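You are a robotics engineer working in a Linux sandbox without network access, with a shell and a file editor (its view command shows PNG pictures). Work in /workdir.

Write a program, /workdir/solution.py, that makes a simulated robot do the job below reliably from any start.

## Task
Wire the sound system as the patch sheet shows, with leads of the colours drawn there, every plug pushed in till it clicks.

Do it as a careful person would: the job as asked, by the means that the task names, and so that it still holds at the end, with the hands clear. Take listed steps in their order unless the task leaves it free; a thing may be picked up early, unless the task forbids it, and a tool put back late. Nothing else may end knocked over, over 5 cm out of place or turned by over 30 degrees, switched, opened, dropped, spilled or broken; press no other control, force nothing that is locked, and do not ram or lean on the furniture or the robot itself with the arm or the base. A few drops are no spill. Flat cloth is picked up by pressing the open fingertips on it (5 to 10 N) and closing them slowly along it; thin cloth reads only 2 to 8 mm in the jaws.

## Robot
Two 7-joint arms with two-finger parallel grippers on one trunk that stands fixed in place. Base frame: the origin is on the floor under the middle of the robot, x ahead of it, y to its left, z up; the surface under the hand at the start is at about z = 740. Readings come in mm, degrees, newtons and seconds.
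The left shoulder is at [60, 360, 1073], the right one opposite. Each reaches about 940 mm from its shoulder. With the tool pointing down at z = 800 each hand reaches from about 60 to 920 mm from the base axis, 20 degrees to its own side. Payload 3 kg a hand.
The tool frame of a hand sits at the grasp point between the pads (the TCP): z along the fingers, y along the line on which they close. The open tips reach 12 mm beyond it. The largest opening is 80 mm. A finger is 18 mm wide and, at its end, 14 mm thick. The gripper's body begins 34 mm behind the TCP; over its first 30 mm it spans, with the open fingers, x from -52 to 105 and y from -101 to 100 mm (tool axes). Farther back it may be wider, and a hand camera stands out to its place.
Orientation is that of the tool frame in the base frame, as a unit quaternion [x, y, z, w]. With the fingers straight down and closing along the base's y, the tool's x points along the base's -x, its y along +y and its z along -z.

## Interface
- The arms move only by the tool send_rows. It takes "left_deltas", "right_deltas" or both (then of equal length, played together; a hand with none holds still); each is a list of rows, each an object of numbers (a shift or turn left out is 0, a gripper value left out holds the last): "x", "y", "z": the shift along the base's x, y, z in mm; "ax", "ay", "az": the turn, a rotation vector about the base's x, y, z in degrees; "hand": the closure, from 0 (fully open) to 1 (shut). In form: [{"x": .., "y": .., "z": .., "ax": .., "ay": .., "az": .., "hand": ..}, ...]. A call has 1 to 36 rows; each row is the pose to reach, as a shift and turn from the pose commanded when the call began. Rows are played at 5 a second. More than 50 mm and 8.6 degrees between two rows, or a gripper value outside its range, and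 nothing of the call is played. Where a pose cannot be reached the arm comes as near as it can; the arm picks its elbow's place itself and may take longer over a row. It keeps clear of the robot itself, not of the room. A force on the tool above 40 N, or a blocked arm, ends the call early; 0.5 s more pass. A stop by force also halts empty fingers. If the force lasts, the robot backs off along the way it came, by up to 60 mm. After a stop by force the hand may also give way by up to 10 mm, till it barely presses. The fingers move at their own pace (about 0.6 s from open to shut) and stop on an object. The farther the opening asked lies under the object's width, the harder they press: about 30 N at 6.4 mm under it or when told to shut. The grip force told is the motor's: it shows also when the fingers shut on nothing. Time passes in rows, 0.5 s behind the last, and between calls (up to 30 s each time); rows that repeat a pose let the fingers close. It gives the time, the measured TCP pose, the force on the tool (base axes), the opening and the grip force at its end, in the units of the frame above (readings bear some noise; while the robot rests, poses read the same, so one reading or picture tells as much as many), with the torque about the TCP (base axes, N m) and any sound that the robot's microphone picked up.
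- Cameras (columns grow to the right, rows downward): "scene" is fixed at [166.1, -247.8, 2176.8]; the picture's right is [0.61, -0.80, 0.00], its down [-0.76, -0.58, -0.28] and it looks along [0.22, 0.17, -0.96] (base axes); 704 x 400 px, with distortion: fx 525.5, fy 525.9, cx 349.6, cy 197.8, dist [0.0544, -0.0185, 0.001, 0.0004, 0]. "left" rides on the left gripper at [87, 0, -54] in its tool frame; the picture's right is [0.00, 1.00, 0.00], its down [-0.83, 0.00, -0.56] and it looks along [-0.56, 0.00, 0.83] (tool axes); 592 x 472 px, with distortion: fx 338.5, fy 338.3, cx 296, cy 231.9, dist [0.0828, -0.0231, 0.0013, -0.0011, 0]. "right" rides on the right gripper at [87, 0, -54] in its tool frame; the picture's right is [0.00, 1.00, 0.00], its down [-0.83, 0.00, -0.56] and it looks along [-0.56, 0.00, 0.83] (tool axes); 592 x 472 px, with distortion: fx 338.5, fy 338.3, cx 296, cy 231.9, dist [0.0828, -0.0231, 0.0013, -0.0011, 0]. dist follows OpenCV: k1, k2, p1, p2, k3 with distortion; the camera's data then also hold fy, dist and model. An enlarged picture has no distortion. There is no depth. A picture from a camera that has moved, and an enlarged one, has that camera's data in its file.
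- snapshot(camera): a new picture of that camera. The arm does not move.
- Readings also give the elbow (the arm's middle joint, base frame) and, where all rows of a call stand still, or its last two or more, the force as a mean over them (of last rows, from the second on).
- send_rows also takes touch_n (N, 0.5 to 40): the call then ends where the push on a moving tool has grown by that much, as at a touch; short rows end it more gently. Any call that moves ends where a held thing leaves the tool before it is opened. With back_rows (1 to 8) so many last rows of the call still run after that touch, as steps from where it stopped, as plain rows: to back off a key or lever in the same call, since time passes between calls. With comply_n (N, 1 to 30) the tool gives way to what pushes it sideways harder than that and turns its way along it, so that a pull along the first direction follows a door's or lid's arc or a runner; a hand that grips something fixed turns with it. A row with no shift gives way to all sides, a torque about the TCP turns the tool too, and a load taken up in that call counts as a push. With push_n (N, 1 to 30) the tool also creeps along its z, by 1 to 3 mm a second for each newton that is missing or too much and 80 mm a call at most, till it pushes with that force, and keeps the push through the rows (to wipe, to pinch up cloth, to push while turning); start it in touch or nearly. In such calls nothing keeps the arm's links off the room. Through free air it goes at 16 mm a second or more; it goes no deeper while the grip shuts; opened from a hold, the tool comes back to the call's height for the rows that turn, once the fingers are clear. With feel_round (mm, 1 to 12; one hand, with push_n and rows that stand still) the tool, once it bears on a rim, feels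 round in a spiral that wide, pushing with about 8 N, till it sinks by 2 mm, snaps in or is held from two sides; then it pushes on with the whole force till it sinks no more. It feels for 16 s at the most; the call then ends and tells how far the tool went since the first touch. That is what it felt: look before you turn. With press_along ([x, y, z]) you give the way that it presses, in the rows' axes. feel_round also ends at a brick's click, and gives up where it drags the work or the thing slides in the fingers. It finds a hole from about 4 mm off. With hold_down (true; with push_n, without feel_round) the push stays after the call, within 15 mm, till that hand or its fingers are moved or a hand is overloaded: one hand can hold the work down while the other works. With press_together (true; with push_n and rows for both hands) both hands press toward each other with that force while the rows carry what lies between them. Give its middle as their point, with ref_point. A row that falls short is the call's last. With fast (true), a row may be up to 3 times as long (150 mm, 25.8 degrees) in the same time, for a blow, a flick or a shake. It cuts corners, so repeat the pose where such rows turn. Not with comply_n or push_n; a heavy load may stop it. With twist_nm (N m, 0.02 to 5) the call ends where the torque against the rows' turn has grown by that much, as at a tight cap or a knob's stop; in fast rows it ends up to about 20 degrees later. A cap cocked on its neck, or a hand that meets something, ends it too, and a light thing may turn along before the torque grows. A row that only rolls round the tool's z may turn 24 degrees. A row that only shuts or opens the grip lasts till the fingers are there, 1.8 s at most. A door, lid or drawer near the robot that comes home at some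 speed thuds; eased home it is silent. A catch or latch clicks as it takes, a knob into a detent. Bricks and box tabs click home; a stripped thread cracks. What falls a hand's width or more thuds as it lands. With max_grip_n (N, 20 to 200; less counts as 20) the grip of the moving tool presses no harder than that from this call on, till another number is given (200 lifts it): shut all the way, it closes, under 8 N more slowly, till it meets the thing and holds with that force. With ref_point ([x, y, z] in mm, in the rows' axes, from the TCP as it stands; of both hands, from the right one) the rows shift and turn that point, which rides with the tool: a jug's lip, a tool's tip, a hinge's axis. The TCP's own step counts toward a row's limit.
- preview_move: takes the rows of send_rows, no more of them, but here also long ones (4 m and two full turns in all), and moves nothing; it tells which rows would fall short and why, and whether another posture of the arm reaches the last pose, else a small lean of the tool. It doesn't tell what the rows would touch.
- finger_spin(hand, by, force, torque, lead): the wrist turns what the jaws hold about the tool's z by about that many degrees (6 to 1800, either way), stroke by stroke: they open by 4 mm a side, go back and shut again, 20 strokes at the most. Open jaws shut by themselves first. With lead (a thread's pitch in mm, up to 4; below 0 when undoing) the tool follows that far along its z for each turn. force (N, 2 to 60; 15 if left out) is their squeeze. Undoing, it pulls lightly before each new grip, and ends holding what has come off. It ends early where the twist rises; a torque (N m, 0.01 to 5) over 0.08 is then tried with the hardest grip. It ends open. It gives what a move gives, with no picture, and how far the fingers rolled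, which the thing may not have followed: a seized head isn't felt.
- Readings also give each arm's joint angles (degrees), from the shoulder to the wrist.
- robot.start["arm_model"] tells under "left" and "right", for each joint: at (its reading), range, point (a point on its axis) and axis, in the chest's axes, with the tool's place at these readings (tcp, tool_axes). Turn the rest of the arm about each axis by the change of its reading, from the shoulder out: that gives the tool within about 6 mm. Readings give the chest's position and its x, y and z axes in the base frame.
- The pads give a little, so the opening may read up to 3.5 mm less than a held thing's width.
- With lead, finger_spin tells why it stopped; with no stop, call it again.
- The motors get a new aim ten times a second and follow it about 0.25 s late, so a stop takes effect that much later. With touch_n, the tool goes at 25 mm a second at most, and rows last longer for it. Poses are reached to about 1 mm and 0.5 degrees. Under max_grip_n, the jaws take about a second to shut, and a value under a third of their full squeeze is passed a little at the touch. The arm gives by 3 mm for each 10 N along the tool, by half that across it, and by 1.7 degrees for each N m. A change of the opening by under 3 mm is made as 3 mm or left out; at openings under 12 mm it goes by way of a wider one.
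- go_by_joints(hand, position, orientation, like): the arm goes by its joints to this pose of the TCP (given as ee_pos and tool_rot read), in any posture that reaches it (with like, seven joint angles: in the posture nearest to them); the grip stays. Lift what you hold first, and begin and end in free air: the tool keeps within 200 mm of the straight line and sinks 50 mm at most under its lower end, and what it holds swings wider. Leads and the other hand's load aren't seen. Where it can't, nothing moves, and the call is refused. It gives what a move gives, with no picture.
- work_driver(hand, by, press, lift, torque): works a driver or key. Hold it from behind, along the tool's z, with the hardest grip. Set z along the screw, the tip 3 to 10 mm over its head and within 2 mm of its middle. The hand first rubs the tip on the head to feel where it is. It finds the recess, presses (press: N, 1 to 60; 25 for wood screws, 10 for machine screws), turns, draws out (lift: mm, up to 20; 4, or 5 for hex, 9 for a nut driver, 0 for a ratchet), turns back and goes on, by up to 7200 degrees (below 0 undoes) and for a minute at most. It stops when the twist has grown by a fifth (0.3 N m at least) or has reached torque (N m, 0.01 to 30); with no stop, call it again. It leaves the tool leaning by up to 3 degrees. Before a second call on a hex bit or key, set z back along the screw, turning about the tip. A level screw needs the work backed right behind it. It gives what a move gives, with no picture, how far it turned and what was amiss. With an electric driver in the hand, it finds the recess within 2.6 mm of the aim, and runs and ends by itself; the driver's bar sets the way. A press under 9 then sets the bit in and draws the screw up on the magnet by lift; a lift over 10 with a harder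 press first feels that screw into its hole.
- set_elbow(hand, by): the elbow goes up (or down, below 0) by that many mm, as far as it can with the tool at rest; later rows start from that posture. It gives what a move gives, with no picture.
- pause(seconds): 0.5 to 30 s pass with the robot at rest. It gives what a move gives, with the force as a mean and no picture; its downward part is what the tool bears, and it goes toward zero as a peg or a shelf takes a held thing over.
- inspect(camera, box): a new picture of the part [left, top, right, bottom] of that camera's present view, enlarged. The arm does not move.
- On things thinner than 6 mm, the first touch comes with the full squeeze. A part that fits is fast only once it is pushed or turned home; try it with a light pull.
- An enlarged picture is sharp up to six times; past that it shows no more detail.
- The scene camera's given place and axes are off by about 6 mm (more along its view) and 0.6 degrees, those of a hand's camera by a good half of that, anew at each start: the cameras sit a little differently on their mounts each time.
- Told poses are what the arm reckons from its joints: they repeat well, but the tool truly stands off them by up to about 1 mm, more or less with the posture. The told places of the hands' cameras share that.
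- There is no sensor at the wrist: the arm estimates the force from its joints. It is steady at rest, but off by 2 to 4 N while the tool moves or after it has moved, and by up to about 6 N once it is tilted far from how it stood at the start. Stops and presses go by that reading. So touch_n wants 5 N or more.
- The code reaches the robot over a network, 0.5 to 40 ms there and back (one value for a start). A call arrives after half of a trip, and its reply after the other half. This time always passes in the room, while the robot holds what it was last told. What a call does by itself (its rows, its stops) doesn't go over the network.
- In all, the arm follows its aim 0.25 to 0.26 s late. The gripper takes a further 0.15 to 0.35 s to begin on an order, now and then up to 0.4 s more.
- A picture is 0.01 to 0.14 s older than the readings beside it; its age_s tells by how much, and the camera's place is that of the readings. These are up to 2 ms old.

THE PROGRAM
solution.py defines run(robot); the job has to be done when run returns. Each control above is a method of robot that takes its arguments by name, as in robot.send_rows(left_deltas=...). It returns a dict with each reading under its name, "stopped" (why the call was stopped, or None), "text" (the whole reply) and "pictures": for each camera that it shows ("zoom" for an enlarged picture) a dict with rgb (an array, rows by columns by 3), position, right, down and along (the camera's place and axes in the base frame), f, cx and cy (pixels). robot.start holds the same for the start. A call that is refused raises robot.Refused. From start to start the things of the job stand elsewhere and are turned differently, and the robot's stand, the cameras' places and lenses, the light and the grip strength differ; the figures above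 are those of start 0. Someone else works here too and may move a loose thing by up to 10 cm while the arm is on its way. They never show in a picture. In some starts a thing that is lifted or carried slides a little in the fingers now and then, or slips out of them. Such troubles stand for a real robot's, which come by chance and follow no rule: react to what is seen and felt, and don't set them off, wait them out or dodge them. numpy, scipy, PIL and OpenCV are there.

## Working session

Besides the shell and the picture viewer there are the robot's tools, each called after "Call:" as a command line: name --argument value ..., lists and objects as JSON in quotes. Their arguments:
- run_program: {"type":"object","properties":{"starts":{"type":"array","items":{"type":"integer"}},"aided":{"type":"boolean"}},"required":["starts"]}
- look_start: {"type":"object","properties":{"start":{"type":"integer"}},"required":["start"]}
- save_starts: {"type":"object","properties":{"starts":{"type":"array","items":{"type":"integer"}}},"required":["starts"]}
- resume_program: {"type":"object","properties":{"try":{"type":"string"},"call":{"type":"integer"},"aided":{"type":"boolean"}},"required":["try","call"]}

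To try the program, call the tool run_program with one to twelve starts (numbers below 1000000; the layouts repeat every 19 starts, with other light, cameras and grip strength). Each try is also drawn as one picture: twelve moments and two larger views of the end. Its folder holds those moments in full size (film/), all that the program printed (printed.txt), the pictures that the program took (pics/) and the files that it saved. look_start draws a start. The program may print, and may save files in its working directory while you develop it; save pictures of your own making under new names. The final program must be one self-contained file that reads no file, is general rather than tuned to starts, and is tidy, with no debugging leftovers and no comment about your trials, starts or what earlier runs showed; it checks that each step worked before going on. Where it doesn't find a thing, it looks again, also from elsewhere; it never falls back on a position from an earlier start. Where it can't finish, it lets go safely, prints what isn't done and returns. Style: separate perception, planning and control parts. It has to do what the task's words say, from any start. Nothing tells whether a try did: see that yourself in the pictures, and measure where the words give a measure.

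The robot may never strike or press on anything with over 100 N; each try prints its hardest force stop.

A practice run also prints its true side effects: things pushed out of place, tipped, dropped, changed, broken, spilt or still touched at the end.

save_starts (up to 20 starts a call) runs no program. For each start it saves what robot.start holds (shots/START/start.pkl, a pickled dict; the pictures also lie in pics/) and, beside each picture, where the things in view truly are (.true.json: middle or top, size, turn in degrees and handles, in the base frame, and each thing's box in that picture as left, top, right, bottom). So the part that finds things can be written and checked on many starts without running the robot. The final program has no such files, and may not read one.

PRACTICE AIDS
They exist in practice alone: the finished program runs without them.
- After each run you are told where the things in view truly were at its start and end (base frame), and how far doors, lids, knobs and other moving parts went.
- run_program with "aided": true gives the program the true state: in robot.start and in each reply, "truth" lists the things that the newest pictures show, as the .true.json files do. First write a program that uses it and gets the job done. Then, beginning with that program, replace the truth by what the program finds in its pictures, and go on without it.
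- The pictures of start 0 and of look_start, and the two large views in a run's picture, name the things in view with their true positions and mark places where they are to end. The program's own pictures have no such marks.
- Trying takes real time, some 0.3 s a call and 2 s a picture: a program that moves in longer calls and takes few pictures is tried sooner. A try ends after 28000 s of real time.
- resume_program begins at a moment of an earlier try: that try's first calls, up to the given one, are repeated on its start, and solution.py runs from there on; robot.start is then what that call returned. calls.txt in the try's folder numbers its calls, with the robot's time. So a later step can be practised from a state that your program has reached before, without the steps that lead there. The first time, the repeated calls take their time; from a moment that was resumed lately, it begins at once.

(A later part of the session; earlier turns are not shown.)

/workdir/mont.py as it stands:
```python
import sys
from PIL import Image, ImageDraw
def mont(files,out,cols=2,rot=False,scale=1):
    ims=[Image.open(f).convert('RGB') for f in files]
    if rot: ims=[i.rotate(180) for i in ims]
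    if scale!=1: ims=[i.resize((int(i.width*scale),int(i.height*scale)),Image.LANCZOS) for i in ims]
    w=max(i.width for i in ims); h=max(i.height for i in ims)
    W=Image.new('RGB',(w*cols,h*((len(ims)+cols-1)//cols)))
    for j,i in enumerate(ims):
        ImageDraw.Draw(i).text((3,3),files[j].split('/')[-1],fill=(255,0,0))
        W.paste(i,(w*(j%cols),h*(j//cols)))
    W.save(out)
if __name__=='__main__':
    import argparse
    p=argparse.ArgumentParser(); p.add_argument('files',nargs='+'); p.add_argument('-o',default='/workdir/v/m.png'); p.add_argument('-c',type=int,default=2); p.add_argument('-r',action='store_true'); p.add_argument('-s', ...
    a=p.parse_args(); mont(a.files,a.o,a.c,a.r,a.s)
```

Call:
run_program --starts '[0]' --aided true

```text
start 0: the program ran to its end; ended at 30 s after 25 calls; force stops 0; side effects: none; picture: runs/004_start0/film.png
truly, at the start (base frame, mm): jack lead middle [399.0, 239.0, 745.0]; jack plug middle [544.0, 281.0, 748.0], turned -86.0 degrees; jack plug middle [530.0, 215.0, 748.0], turned -82.0 degrees; jack lead middle [378.0, 160.0, 745.0]; jack plug middle [510.0, 167.0, 748.0], turned -104.0 degrees; jack plug middle [517.0, 103.0, 748.0], turned -102.0 degrees; jack lead middle [444.0, -84.0, 743.0]; jack plug middle [554.0, 11.0, 748.0], turned -61.0 degrees; jack plug middle [580.0, -52.0, 748.0], turned -64.0 degrees; jack lead middle [419.0, -157.0, 746.0]; jack plug middle [553.0, -115.0, 748.0], turned -88.0 degrees; jack plug middle [562.0, -182.0, 748.0], turned -87.0 degrees; jack lead middle [350.0, -220.0, 745.0]; jack plug middle [492.0, -235.0, 748.0], turned -106.0 degrees; jack plug middle [469.0, -298.0, 748.0], turned -111.0 degrees; jack lead middle [428.0,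 -460.0, 743.0]
truly, at the end (base frame, mm): jack lead middle [399.0, 239.0, 745.0]; jack plug middle [544.0, 281.0, 748.0], turned -86.0 degrees; jack plug middle [530.0, 215.0, 748.0], turned -82.0 degrees; jack lead middle [378.0, 160.0, 745.0]; jack plug middle [510.0, 167.0, 748.0], turned -104.0 degrees; jack plug middle [517.0, 103.0, 748.0], turned -102.0 degrees; jack lead middle [444.0, -84.0, 743.0]; jack plug middle [554.0, 11.0, 748.0], turned -61.0 degrees; jack plug middle [580.0, -52.0, 748.0], turned -64.0 degrees; jack lead middle [419.0, -157.0, 746.0]; jack plug middle [553.0, -115.0, 748.0], turned -88.0 degrees; jack plug middle [562.0, -182.0, 748.0], turned -87.0 degrees; jack lead middle [350.0, -220.0, 745.0]; jack plug middle [492.0, -235.0, 748.0], turned -106.0 degrees; jack plug middle [469.0, -298.0, 748.0], turned -111.0 degrees; jack lead middle [428.0, -460.0, 743.0]
left [500, 400, 1050] [499.7, 400.3, 1050.2] [0.6, -16.9, -5.5, 140.2, -1.9, 56.7, -3.6] None
right [560, -300, 900] [559.4, -300.1, 899.8] [3.9, 6.2, 2.8, 143.5, -4.0, 20.7, 10.3] None
right [560, -150, 900] [560.5, -150.2, 899.7] [16.0, 11.6, 6.6, 135.2, -12.4, 24.4, 33.4] None
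right [560, 0, 900] [560.2, 0.5, 900.0] [27.9, 21.9, 8.6, 118.5, -16.9, 32.7, 49.1] None
right [600, -170, 830] [599.9, -170.7, 830.4] [11.6, 25.2, 7.2, 125.7, -11.5, 24.8, 28.2] None
right [560, -170, 850] [559.7, -169.9, 850.3] [-0.1, 18.4, 18.0, 139.7, -13.9, 8.3, 0.1] None
right [560, -170, 850] [560.2, -169.8, 849.7] [37.9, 18.4, -16.4, 135.7, -21.1, 18.7, 72.2] None
right [600, -170, 1000] [599.7, -170.4, 999.8] [18.9, 19.4, -1.7, 100.6, 6.4, 79.3, 14.8] None
right [620, -60, 1020] [619.7, -59.6, 1020.4] [33.3, 9.2, -4.8, 123.1, -33.6, 24.3, 56.7] None
right [520, -50, 900] [520.7, -49.6, 899.8] [28.4, 15.5, 5.6, 125.9, -2.3, 38.8, 35.6] None
left [480, 200, 900] [480.1, 199.2, 899.8] [35.1, 4.0, -25.6, 146.1, 71.2, 49.3, -138.7] None
right [500, -50, 900] [500.1, -50.2, 900.2] [17.1, 13.6, 17.9, 129.6, -7.2, 37.4, -49.9] None
right [500, -50, 900] [499.8, -49.8, 900.0] [16.8, 13.7, 18.2, 129.6, -6.5, 37.4, -50.5] None
```

```bash
cd /workdir/runs/004*; cat printed.txt; ls pics; cd pics; python3 /workdir/mont.py -r -c 3 $(ls *.png | grep -v 000_ | grep -v scene)
```

```text
left [500, 400, 1050] [499.7, 400.3, 1050.2] [0.6, -16.9, -5.5, 140.2, -1.9, 56.7, -3.6] None
right [560, -300, 900] [559.4, -300.1, 899.8] [3.9, 6.2, 2.8, 143.5, -4.0, 20.7, 10.3] None
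right [560, -150, 900] [560.5, -150.2, 899.7] [16.0, 11.6, 6.6, 135.2, -12.4, 24.4, 33.4] None
right [560, 0, 900] [560.2, 0.5, 900.0] [27.9, 21.9, 8.6, 118.5, -16.9, 32.7, 49.1] None
right [600, -170, 830] [599.9, -170.7, 830.4] [11.6, 25.2, 7.2, 125.7, -11.5, 24.8, 28.2] None
right [560, -170, 850] [559.7, -169.9, 850.3] [-0.1, 18.4, 18.0, 139.7, -13.9, 8.3, 0.1] None
right [560, -170, 850] [560.2, -169.8, 849.7] [37.9, 18.4, -16.4, 135.7, -21.1, 18.7, 72.2] None
right [600, -170, 1000] [599.7, -170.4, 999.8] [18.9, 19.4, -1.7, 100.6, 6.4, 79.3, 14.8] None
right [620, -60, 1020] [619.7, -59.6, 1020.4] [33.3, 9.2, -4.8, 123.1, -33.6, 24.3, 56.7] None
right [520, -50, 900] [520.7, -49.6, 899.8] [28.4, 15.5, 5.6, 125.9, -2.3, 38.8, 35.6] None
left [480, 200, 900] [480.1, 199.2, 899.8] [35.1, 4.0, -25.6, 146.1, 71.2, 49.3, -138.7] None
right [500, -50, 900] [500.1, -50.2, 900.2] [17.1, 13.6, 17.9, 129.6, -7.2, 37.4, -49.9] None
right [500, -50, 900] [499.8, -49.8, 900.0] [16.8, 13.7, 18.2, 129.6, -6.5, 37.4, -50.5] None
000_left.json
000_left.png
000_right.json
000_right.png
000_scene.json
000_scene.png
003_right.json
003_right.png
006_right.json
006_right.png
008_right.json
008_right.png
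010_right.json
010_right.png
013_right.json
013_right.png
015_right.json
015_right.png
018_right.json
018_right.png
020_right.json
020_right.png
024_left.json
024_left.png
026_left.json
026_left.png
028_left.json
028_left.png
029_scene.json
029_scene.png
```

View /workdir/v/m.png

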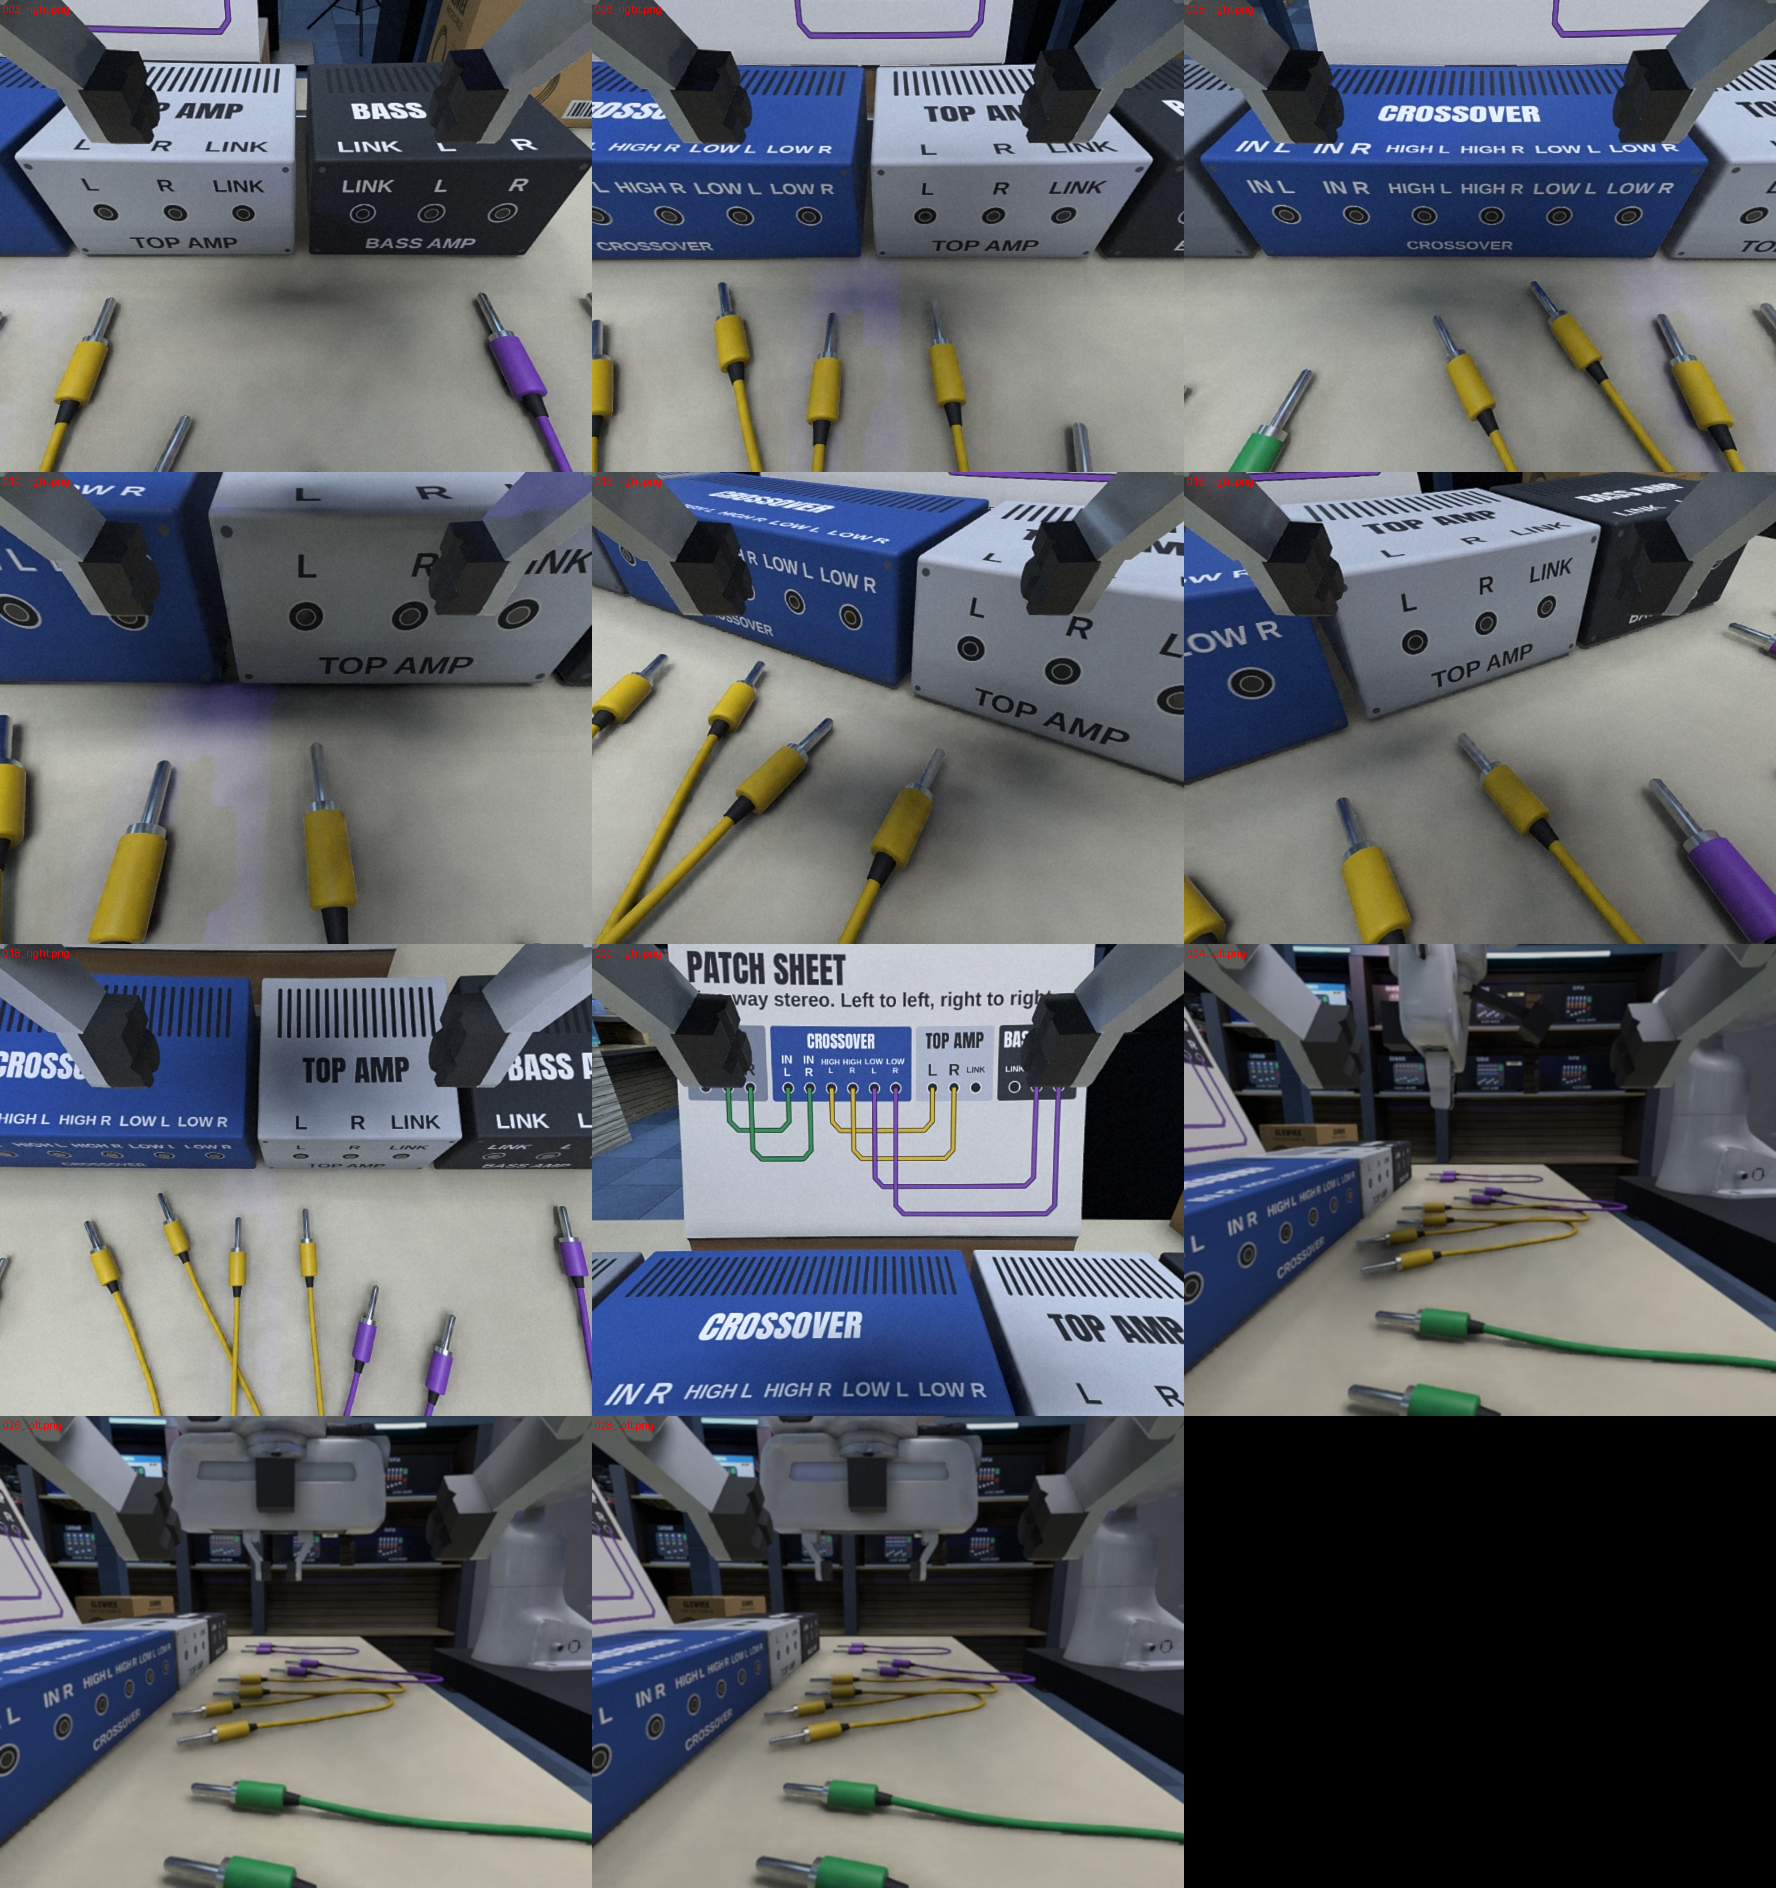

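```bash
cd /workdir; cat > dev.py <<'E'
import json, numpy as np, cv2, glob
from PIL import Image
def load(path):
    d=json.load(open(path[:-4]+'.json'))
    for k in ('position','right','down','along','dist'):
        if k in d: d[k]=np.array(d[k],float)
    d['rgb']=np.array(Image.open(path).convert('RGB'))
    return d
class Cam:
    def __init__(s,p):
        s.rgb=p['rgb']; s.c=p['position']; R=np.array([p['right'],p['down'],p['along']]); u,_,vt=np.linalg.svd(R); s.R=u@vt
        s.K=np.array([[p['f'],0,p['cx']],[0,p.get('fy',p['f']),p['cy']],[0,0,1]]); s.d=p.get('dist',np.zeros(5))
    def proj(s,P):
        q=(np.asarray(P,float)-s.c)@s.R.T; x=q[...,0]/q[...,2]; y=q[...,1]/q[...,2]; r=x*x+y*y; k1,k2,p1,p2,k3=s.d
        g=1+k1*r+k2*r*r+k3*r**3
        return np.stack([s.K[0,0]*(x*g+2*p1*x*y+p2*(r+2*x*x))+s.K[0,2], s.K[1,1]*(y*g+p1*(r+2*y*y)+2*p2*x*y)+s.K[1,2]],-1)
    def ray(s,uv):
        n=cv2.undistortPoints(np.array(uv,float).reshape(-1,1,2),s.K,s.d).reshape(-1,2)
        v=np.c_[n,np.ones(len(n))]@s.R; return v/np.linalg.norm(v,axis=1,keepdims=True)
    def warp(s,o,a,b,na,nb):
        P=np.array(o)+np.arange(na)[None,:,None]*np.array(a)+np.arange(nb)[:,None,None]*np.array(b)
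        uv=s.proj(P).astype(np.float32); return cv2.remap(s.rgb,uv[...,0],uv[...,1],cv2.INTER_CUBIC)
def tri(cs,uvs):
    A=np.zeros((3,3)); b=np.zeros(3)
    for c,uv in zip(cs,uvs):
        v=c.ray([uv])[0]; M=np.eye(3)-np.outer(v,v); A+=M; b+=M@c.c
    return np.linalg.solve(A,b)
E
python3 - <<'E'
from dev import *
D='runs/004_start0/pics/'
C={k:Cam(load(D+f'{k:03d}_right.png')) for k in (3,6,8,10,13,15,18,20)}
def uv(x,y,col,row): return (591-(x-592*col),471-(y-472*row))
print('topL',tri([C[3],C[6],C[10],C[13],C[15]],[uv(106,213,0,0),uv(925,215,1,0),uv(305,616,0,1),uv(971,648,1,1),uv(1415,642,2,1)]))
print('topR',tri([C[3],C[6],C[10],C[13],C[15]],[uv(175,213,0,0),uv(993,215,1,0),uv(409,616,0,1),uv(1062,671,1,1),uv(1486,623,2,1)]))
print('topLink',tri([C[3],C[6],C[15]],[uv(243,213,0,0),uv(1063,214,1,0),uv(1546,606,2,1)]))
print('lowR',tri([C[6],C[8],C[13],C[15]],[uv(809,216,1,0),uv(1629,215,2,0),uv(850,617,1,1),uv(1250,683,2,1)]))
print('screw',tri([C[3],C[6],C[13]],[uv(28,167,0,0),uv(881,171,1,0),uv(926,572,1,1)]))
ims=[C[k].warp([645,200,840],[0,-.4,0],[0,0,-.4],1700,270) for k in (3,6,8)]
Image.fromarray(np.vstack(ims)).save('v/m.png')
im=C[18].warp([620,40,748],[0,-.2,0],[-.2,0,0],1300,700)
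Image.fromarray(im).save('v/m2.png')
c=Cam(load(D+'024_left.png'))
im=c.warp([620,-50,1060],[-.3,0,0],[0,0,-.3],900,650)
c=Cam(load(D+'028_left.png'))
im2=c.warp([635,-50,1060],[-.3,0,0],[0,0,-.3],900,650)
Image.fromarray(np.hstack([im,im2])).save('v/m3.png')
E
```

```text
topL [ 639.19666305 -174.37352757  784.78853873]
topR [ 638.22990276 -219.87837151  785.43244487]
topLink [ 638.097279   -264.46447382  785.55190412]
lowR [637.14284874 -96.75248337 785.99352497]
screw [ 636.82022882 -146.26098789  820.97807431]
```

View /workdir/v/m.png

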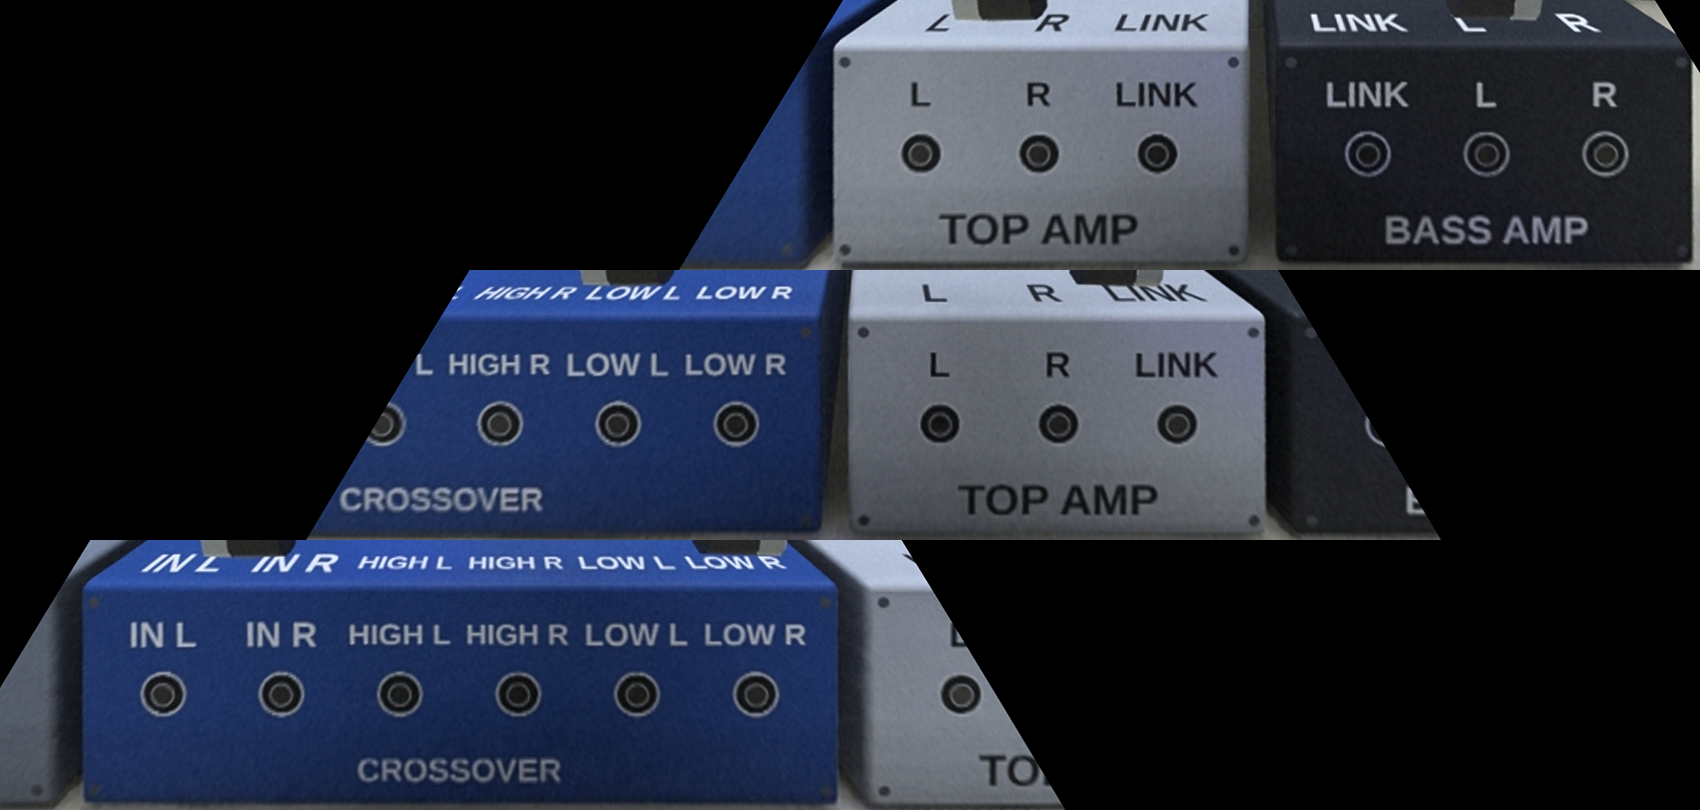

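View /workdir/v/m2.png

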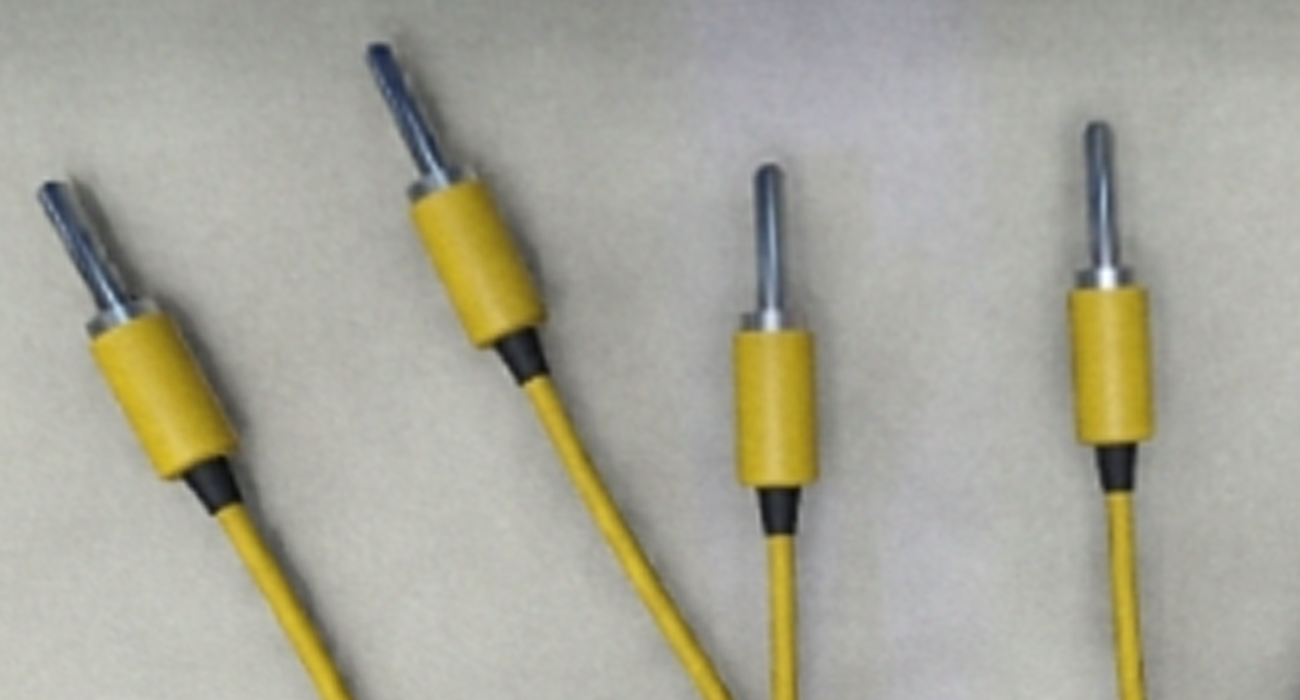

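View /workdir/v/m3.png

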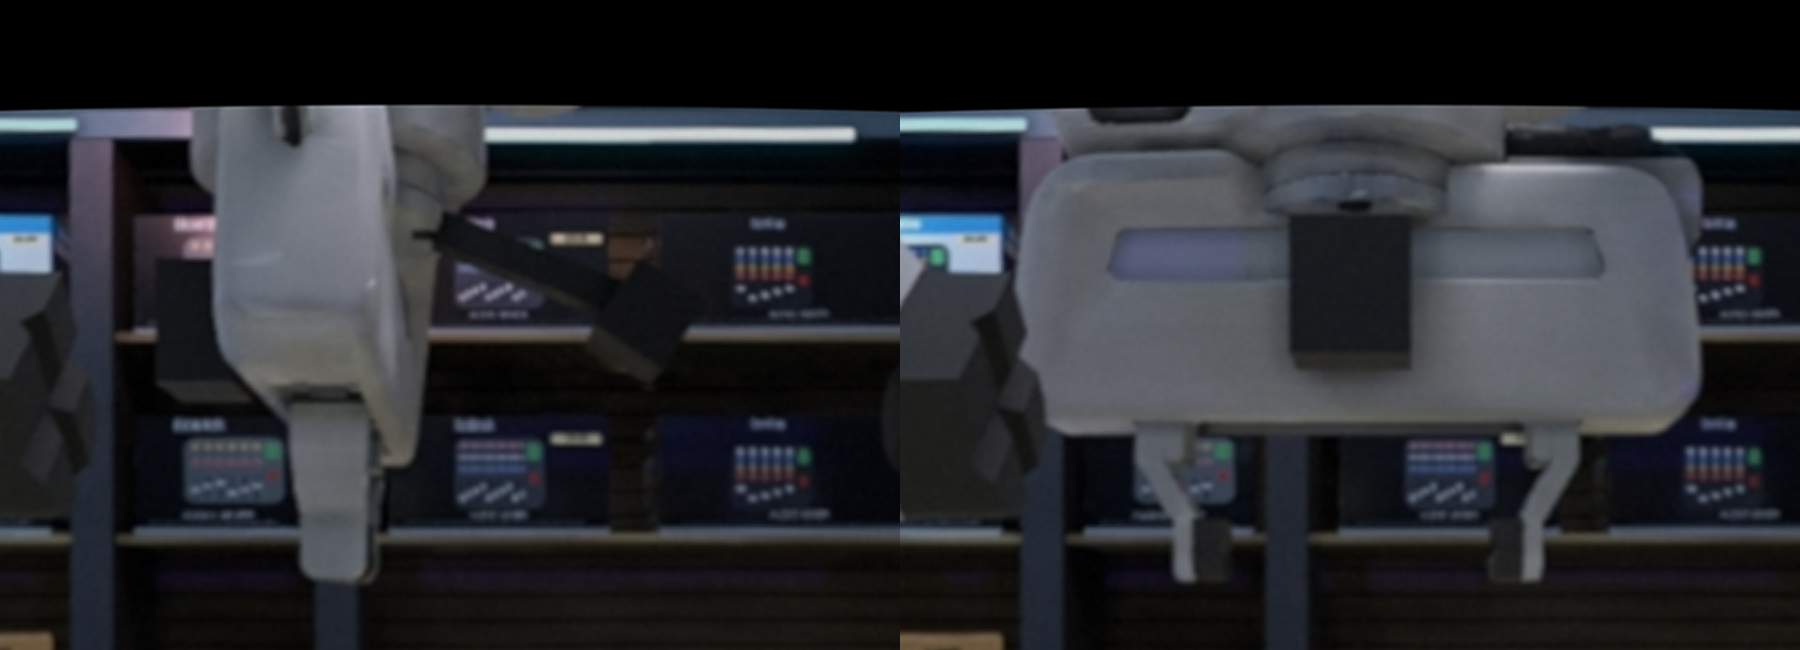

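```bash
cd /workdir; cat > solution.py <<'E'
import numpy as np, pickle, time
from scipy.spatial.transform import Rotation as Rot
DOWN=Rot.from_quat([0,1,0,0])
def tilt(a,yaw=0): return Rot.from_euler('z',yaw,degrees=True)*Rot.from_euler('y',-a,degrees=True)*DOWN
class A:
    def __init__(s,robot,h):
        s.r=robot; s.h=h; s.st=robot.start; s.sync()
    def sync(s):
        s.p=np.array(s.st[s.h+'_ee_pos']); s.R=Rot.from_quat(s.st[s.h+'_tool_rot'])
    def go(s,pos=None,R=None,grip=None,step=40,hold=1,**kw):
        pos=s.p if pos is None else np.array(pos,float); R=s.R if R is None else R
        d=pos-s.p; rv=(R*s.R.inv()).as_rotvec(degrees=True)
        n=int(max(1,np.ceil(np.linalg.norm(d)/step),np.ceil(np.linalg.norm(rv)/7)))
        rows=[]
        for k in list(range(1,n+1))+[n]*hold:
            t=k/n
            r=dict(x=d[0]*t,y=d[1]*t,z=d[2]*t,ax=rv[0]*t,ay=rv[1]*t,az=rv[2]*t)
            if grip is not None: r['hand']=grip
            rows.append({a:float(b) for a,b in r.items()})
        s.st=st=s.r.send_rows(**{s.h+'_deltas':rows},**kw); h=s.h
        print(st['t'],h,pos.round(1),st[h+'_ee_pos'],(Rot.from_quat(st[h+'_tool_rot'])*R.inv()).as_rotvec(degrees=True).round(2),'F',st[h+'_force'],st[h+'_torque'],'w',st[h+'_gripper_width'],st[h+'_grip_force'],st['stopped'])
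        ex=[l for l in st['text'].split('\n') if not l.startswith(('left','right','chest','t:'))]
        if ex: print('   ',ex,[k for k in st if not k.startswith(('left','right','chest'))])
        if st['stopped'] or 'push_n' in kw: s.sync()
        else: s.p,s.R=pos,R
    def snap(s,box=None):
        r=s.r.snapshot(camera=s.h) if box is None else s.r.inspect(camera=s.h,box=box)
        s.truth=r.get('truth'); 
        return r
def plugs(t):
    return [(p['centre'],p['yaw']+90,p['tilt']) for p in t if p['name']=='jack plug']
def run(robot):
    L=A(robot,'left'); R=A(robot,'right')
    print(type(robot.start['truth']))
    L.go([500,400,1050],DOWN)
    def one(c,yaw,sock,mode):
        u=np.array([np.cos(np.radians(yaw)),np.sin(np.radians(yaw)),0]); b=np.array(c,float)-12*u
        R.go([b[0],b[1],830],tilt(12,yaw),grip=0.55)
        R.go([b[0],b[1],754.5],step=20,touch_n=10)
        R.snap()
        R.go(grip=1,hold=0)
        R.go(hold=2)
        R.snap()
        R.go([b[0]-10,b[1],810],step=15)
        off=np.array([-49,0,6.5]); s=np.array(sock,float)
        R.go(s+off+[-25,0,0],tilt(12,0),step=20)
        R.snap(); print(plugs(R.truth) if isinstance(R.truth,list) else R.truth)
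        R.snap([211,336,381,471])
        R.go(s+off+[-3,0,0])
        R.snap([246,380,346,460])
        if mode==0:
            R.go(s+off+[33,0,0],step=3,touch_n=12)
            R.snap([211,336,381,471])
        R.go(hold=3,push_n=25,feel_round=4,press_along=[1,0,0])
        R.snap([211,336,381,471])
        R.go(grip=0.65,hold=0)
        R.go(hold=1)
        R.go(R.p+[-10,0,60],step=15)
        R.go([540,sock[1],980],tilt(-20,0),grip=0)
        R.snap(); print(plugs(R.truth) if isinstance(R.truth,list) else R.truth)
    one([553,-115,748],2,[638,-6.5,785.5],0)
    P=[p for p in plugs(robot.snapshot(camera='scene')['truth'])]; print(P)
    p=min(P,key=lambda p:np.hypot(p[0][0]-562,p[0][1]+182))
    one(p[0],p[1],[638,-174.5,785.5],1)
E
```

```text
(no output)
```

Call:
run_program --starts '[0]' --aided true

```text
start 0: the program ran to its end; ended at 51 s after 42 calls; force stops 0; side effects: none; picture: runs/005_start0/film.png
truly, at the start (base frame, mm): jack lead middle [399.0, 239.0, 745.0]; jack plug middle [544.0, 281.0, 748.0], turned -86.0 degrees; jack plug middle [530.0, 215.0, 748.0], turned -82.0 degrees; jack lead middle [378.0, 160.0, 745.0]; jack plug middle [510.0, 167.0, 748.0], turned -104.0 degrees; jack plug middle [517.0, 103.0, 748.0], turned -102.0 degrees; jack lead middle [444.0, -84.0, 743.0]; jack plug middle [554.0, 11.0, 748.0], turned -61.0 degrees; jack plug middle [580.0, -52.0, 748.0], turned -64.0 degrees; jack lead middle [419.0, -157.0, 746.0]; jack plug middle [553.0, -115.0, 748.0], turned -88.0 degrees; jack plug middle [562.0, -182.0, 748.0], turned -87.0 degrees; jack lead middle [350.0, -220.0, 745.0]; jack plug middle [492.0, -235.0, 748.0], turned -106.0 degrees; jack plug middle [469.0, -298.0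, 748.0], turned -111.0 degrees; jack lead middle [428.0, -460.0, 743.0]
truly, at the end (base frame, mm): jack lead middle [399.0, 239.0, 745.0]; jack plug middle [544.0, 281.0, 748.0], turned -86.0 degrees; jack plug middle [530.0, 215.0, 748.0], turned -82.0 degrees; jack lead middle [378.0, 160.0, 745.0]; jack plug middle [510.0, 167.0, 748.0], turned -104.0 degrees; jack plug middle [517.0, 103.0, 748.0], turned -102.0 degrees; jack lead middle [444.0, -83.0, 743.0]; jack plug middle [554.0, 11.0, 748.0], turned -62.0 degrees; jack plug middle [581.0, -51.0, 748.0], turned -63.0 degrees; jack lead middle [502.0, -91.0, 765.0]; jack plug middle [634.0, -7.0, 787.0], turned -90.0 degrees; jack plug middle [634.0, -174.0, 786.0], turned -90.0 degrees; jack lead middle [407.0, -158.0, 746.0]; jack plug middle [504.0, -249.0, 748.0], turned -156.0 degrees; jack plug middle [462.0, -295.0, 748.0], turned -140.0 degrees; jack lead middle [428.0, -460.0, 743.0]
 0.05, -0.01] w 35.6 0.0 None
34.1 right [ 592.5 -189.7  754.5] [593.0, -189.2, 753.9] [-0.14  0.08 -0.19] F [0.8, 0.4, -0.9] [0.01, 0.1, 0.0] w 14.4 29.7 None
35.2 right [ 592.5 -189.7  754.5] [593.0, -189.2, 754.0] [-0.14  0.08 -0.19] F [0.7, 0.5, -1.0] [0.02, 0.11, 0.01] w 14.4 30.0 None
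36.8 right [ 582.5 -189.7  810. ] [582.7, -190.0, 809.9] [-0.14  0.08 -0.19] F [0.5, 1.1, -1.7] [-0.01, 0.04, 0.02] w 14.4 30.2 None
38.1 right [ 564.  -174.5  792. ] [564.2, -174.6, 791.7] [ 0.15  0.18 -0.33] F [0.0, -1.9, -0.3] [0.15, 0.12, 0.17] w 14.4 30.1 None
[([544.0, 281.0, 748.0], 4.0, 90), ([530.0, 215.0, 748.0], 8.0, 89), ([510.0, 167.0, 748.0], -14.0, 90), ([517.0, 103.0, 748.0], -12.0, 90), ([554.0, 11.0, 748.0], 28.0, 90), ([581.0, -51.0, 748.0], 27.0, 90), ([634.0, -7.0, 787.0], 0.0, 90), ([576.0, -174.0, 786.0], 0.0, 90), ([491.0, -238.0, 748.0], -64.0, 90), ([463.0, -295.0, 748.0], -50.0, 90)]
39.1 right [ 586.  -174.5  792. ] [586.1, -174.2, 791.1] [ 0.14  0.07 -0.22] F [-0.6, -0.4, -0.2] [0.14, 0.04, 0.06] w 14.4 30.1 None
45.2 right [ 586.  -174.5  792. ] [623.2, -174.4, 792.2] [-0.43  1.79 -0.28] F [-3.3, -1.6, 2.3] [0.06, -0.12, 0.04] w 14.4 29.7 stopped in row 4 (right hand): it sank and bears again, or is held from two sides; the commanded pose is now the measured one
    ['the right tool went since the first touch: [19.7, 0.4, 0.5]', 'heard: snap', 'stopped in row 4 (right hand): it sank and bears again, or is held from two sides; the commanded pose is now the measured one'] ['stopped', 'text', 't', 'the right tool went since the first touch', 'heard', 'stopped in row 4 (right hand)', 'truth', 'pictures']
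46.2 right [ 623.2 -174.4  792.2] [623.2, -174.4, 792.2] [0. 0. 0.] F [-1.9, -1.2, 1.4] [0.06, -0.14, 0.05] w 27.6 0.0 None
47.1 right [ 623.2 -174.4  792.2] [623.2, -174.4, 792.2] [0. 0. 0.] F [-2.0, -1.4, 1.4] [0.07, -0.15, 0.05] w 27.6 0.1 None
48.8 right [ 613.2 -174.4  852.2] [613.4, -174.5, 851.9] [0. 0. 0.] F [0.4, -0.8, -1.9] [0.11, 0.13, 0.05] w 27.6 0.0 None
50.6 right [ 540.  -174.5  980. ] [540.1, -174.4, 979.8] [-0.11 -0.19  0.02] F [-0.1, -3.7, 0.0] [0.25, 0.03, -0.25] w 79.6 0.0 None
[([544.0, 281.0, 748.0], 4.0, 90), ([530.0, 215.0, 748.0], 8.0, 89), ([510.0, 167.0, 748.0], -14.0, 90), ([517.0, 103.0, 748.0], -12.0, 90), ([554.0, 11.0, 748.0], 28.0, 90), ([581.0, -51.0, 748.0], 27.0, 90), ([634.0, -7.0, 787.0], 0.0, 90), ([634.0, -174.0, 786.0], 0.0, 90), ([504.0, -249.0, 748.0], -66.0, 90), ([462.0, -295.0, 748.0], -50.0, 90)]
```

```bash
cd /workdir/runs/005*; ls pics; cd pics; python3 /workdir/mont.py -r -c 4 -s 0.8 $(ls *.png | grep -v 000_ | grep -v scene)
```

```text
000_left.json
000_left.png
000_right.json
000_right.png
000_scene.json
000_scene.png
005_right.json
005_right.png
008_right.json
008_right.png
012_right.json
012_right.png
013_zoom.json
013_zoom.png
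015_zoom.json
015_zoom.png
017_zoom.json
017_zoom.png
020_zoom.json
020_zoom.png
026_right.json
026_right.png
027_scene.json
027_scene.png
031_right.json
031_right.png
034_right.json
034_right.png
038_right.json
038_right.png
039_zoom.json
039_zoom.png
041_zoom.json
041_zoom.png
044_zoom.json
044_zoom.png
050_right.json
050_right.png
```

```bash
cd /workdir/runs/005*; grep -v '^\[(' printed.txt | cut -c1-330 | head -32
```

```text
<class 'list'>
1.8 left [ 500.  400. 1050.] [499.6, 400.7, 1050.5] [0. 0. 0.] F [1.2, -3.3, 0.1] [0.45, 0.14, -0.2] w 80.0 0.0 None
4.1 right [ 541.  -115.4  830. ] [540.7, -115.4, 829.7] [-0.12 -0.06  0.29] F [-1.0, 0.0, 1.5] [0.05, -0.05, 0.1] w 36.0 0.2 None
7.9 right [ 541.  -115.4  754.5] [540.9, -115.1, 754.7] [-0.12 -0.06  0.29] F [0.5, -1.8, 0.4] [0.25, 0.14, 0.1] w 36.0 0.0 None
9.2 right [ 541.  -115.4  754.5] [540.9, -115.1, 754.6] [-0.12 -0.06  0.29] F [0.6, -1.8, 0.2] [0.24, 0.14, 0.1] w 14.8 30.1 None
10.3 right [ 541.  -115.4  754.5] [540.9, -115.1, 754.7] [-0.12 -0.06  0.29] F [0.6, -1.8, 0.3] [0.24, 0.14, 0.1] w 14.8 29.5 None
11.9 right [ 531.  -115.4  810. ] [530.6, -115.8, 809.7] [-0.12 -0.06  0.29] F [-2.3, -0.8, -0.5] [0.13, -0.14, -0.01] w 14.8 29.7 None
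13.8 right [564.   -6.5 792. ] [563.1, -6.4, 791.7] [-0.02  0.07  0.23] F [-0.4, -1.2, -1.2] [0.15, 0.09, 0.12] w 14.8 29.7 None
14.8 right [586.   -6.5 792. ] [586.0, -6.7, 791.7] [-0.13  0.07  0.1 ] F [-1.2, 0.1, -0.6] [0.01, -0.01, -0.11] w 14.8 29.9 None
16.4 right [622.   -6.5 792. ] [591.3, -6.7, 791.3] [-0.24  0.29  0.09] F [-2.0, -0.2, -0.6] [0.03, -0.06, 0.0] w 14.8 29.9 stopped in row 5 (right hand): the force on the tool changed by as much as was asked; the commanded pose now lies on the row's line, as far along as the tool got
    ["stopped in row 5 (right hand): the force on the tool changed by as much as was asked; the commanded pose now lies on the row's line, as far along as the tool got"] ['stopped', 'text', 't', 'stopped in row 5 (right hand)', 'truth', 'pictures']
21.3 right [591.3  -6.7 791.3] [622.0, -7.8, 793.1] [-0.55  0.34 -0.29] F [-4.2, -1.3, -0.7] [0.1, -0.2, 0.09] w 14.8 30.0 stopped in row 4 (right hand): it sank and bears again, or is held from two sides; the commanded pose is now the measured one
    ['the right tool went since the first touch: [30.6, -0.9, 1.7]', 'heard: snap', 'stopped in row 4 (right hand): it sank and bears again, or is held from two sides; the commanded pose is now the measured one'] ['stopped', 'text', 't', 'the right tool went since the first touch', 'heard', 'stopped in row 4 (right hand)', 'trut
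22.4 right [622.   -7.8 793.1] [622.1, -7.7, 793.2] [0. 0. 0.] F [-3.1, 0.1, -0.7] [0.09, -0.18, 0.1] w 28.0 0.2 None
23.4 right [622.   -7.8 793.1] [622.0, -7.8, 793.1] [0. 0. 0.] F [-3.2, 0.1, -0.7] [0.09, -0.18, 0.1] w 28.0 0.1 None
25.1 right [612.   -7.8 853.1] [612.6, -7.9, 852.5] [ 0.11 -0.    0.01] F [0.6, -0.9, 0.2] [0.06, 0.1, 0.1] w 28.0 0.1 None
26.8 right [540.   -6.5 980. ] [539.6, -6.5, 980.1] [-0.11 -0.19  0.02] F [0.6, -1.1, 1.6] [0.08, 0.14, -0.11] w 79.6 0.1 None
29.0 right [ 592.5 -189.7  830. ] [592.3, -189.6, 830.0] [0.04 0.05 0.28] F [-0.4, 1.5, -0.2] [-0.16, 0.02, -0.09] w 35.6 0.0 None
32.8 right [ 592.5 -189.7  754.5] [593.0, -189.3, 754.0] [-0.07  0.07  0.27] F [0.0, 0.9, -0.7] [-0.03, 0.05, -0.01] w 35.6 0.0 None
34.1 right [ 592.5 -189.7  754.5] [593.0, -189.2, 753.9] [-0.14  0.08 -0.19] F [0.8, 0.4, -0.9] [0.01, 0.1, 0.0] w 14.4 29.7 None
35.2 right [ 592.5 -189.7  754.5] [593.0, -189.2, 754.0] [-0.14  0.08 -0.19] F [0.7, 0.5, -1.0] [0.02, 0.11, 0.01] w 14.4 30.0 None
36.8 right [ 582.5 -189.7  810. ] [582.7, -190.0, 809.9] [-0.14  0.08 -0.19] F [0.5, 1.1, -1.7] [-0.01, 0.04, 0.02] w 14.4 30.2 None
38.1 right [ 564.  -174.5  792. ] [564.2, -174.6, 791.7] [ 0.15  0.18 -0.33] F [0.0, -1.9, -0.3] [0.15, 0.12, 0.17] w 14.4 30.1 None
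39.1 right [ 586.  -174.5  792. ] [586.1, -174.2, 791.1] [ 0.14  0.07 -0.22] F [-0.6, -0.4, -0.2] [0.14, 0.04, 0.06] w 14.4 30.1 None
45.2 right [ 586.  -174.5  792. ] [623.2, -174.4, 792.2] [-0.43  1.79 -0.28] F [-3.3, -1.6, 2.3] [0.06, -0.12, 0.04] w 14.4 29.7 stopped in row 4 (right hand): it sank and bears again, or is held from two sides; the commanded pose is now the measured one
    ['the right tool went since the first touch: [19.7, 0.4, 0.5]', 'heard: snap', 'stopped in row 4 (right hand): it sank and bears again, or is held from two sides; the commanded pose is now the measured one'] ['stopped', 'text', 't', 'the right tool went since the first touch', 'heard', 'stopped in row 4 (right hand)', 'truth
46.2 right [ 623.2 -174.4  792.2] [623.2, -174.4, 792.2] [0. 0. 0.] F [-1.9, -1.2, 1.4] [0.06, -0.14, 0.05] w 27.6 0.0 None
47.1 right [ 623.2 -174.4  792.2] [623.2, -174.4, 792.2] [0. 0. 0.] F [-2.0, -1.4, 1.4] [0.07, -0.15, 0.05] w 27.6 0.1 None
48.8 right [ 613.2 -174.4  852.2] [613.4, -174.5, 851.9] [0. 0. 0.] F [0.4, -0.8, -1.9] [0.11, 0.13, 0.05] w 27.6 0.0 None
50.6 right [ 540.  -174.5  980. ] [540.1, -174.4, 979.8] [-0.11 -0.19  0.02] F [-0.1, -3.7, 0.0] [0.25, 0.03, -0.25] w 79.6 0.0 None
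```

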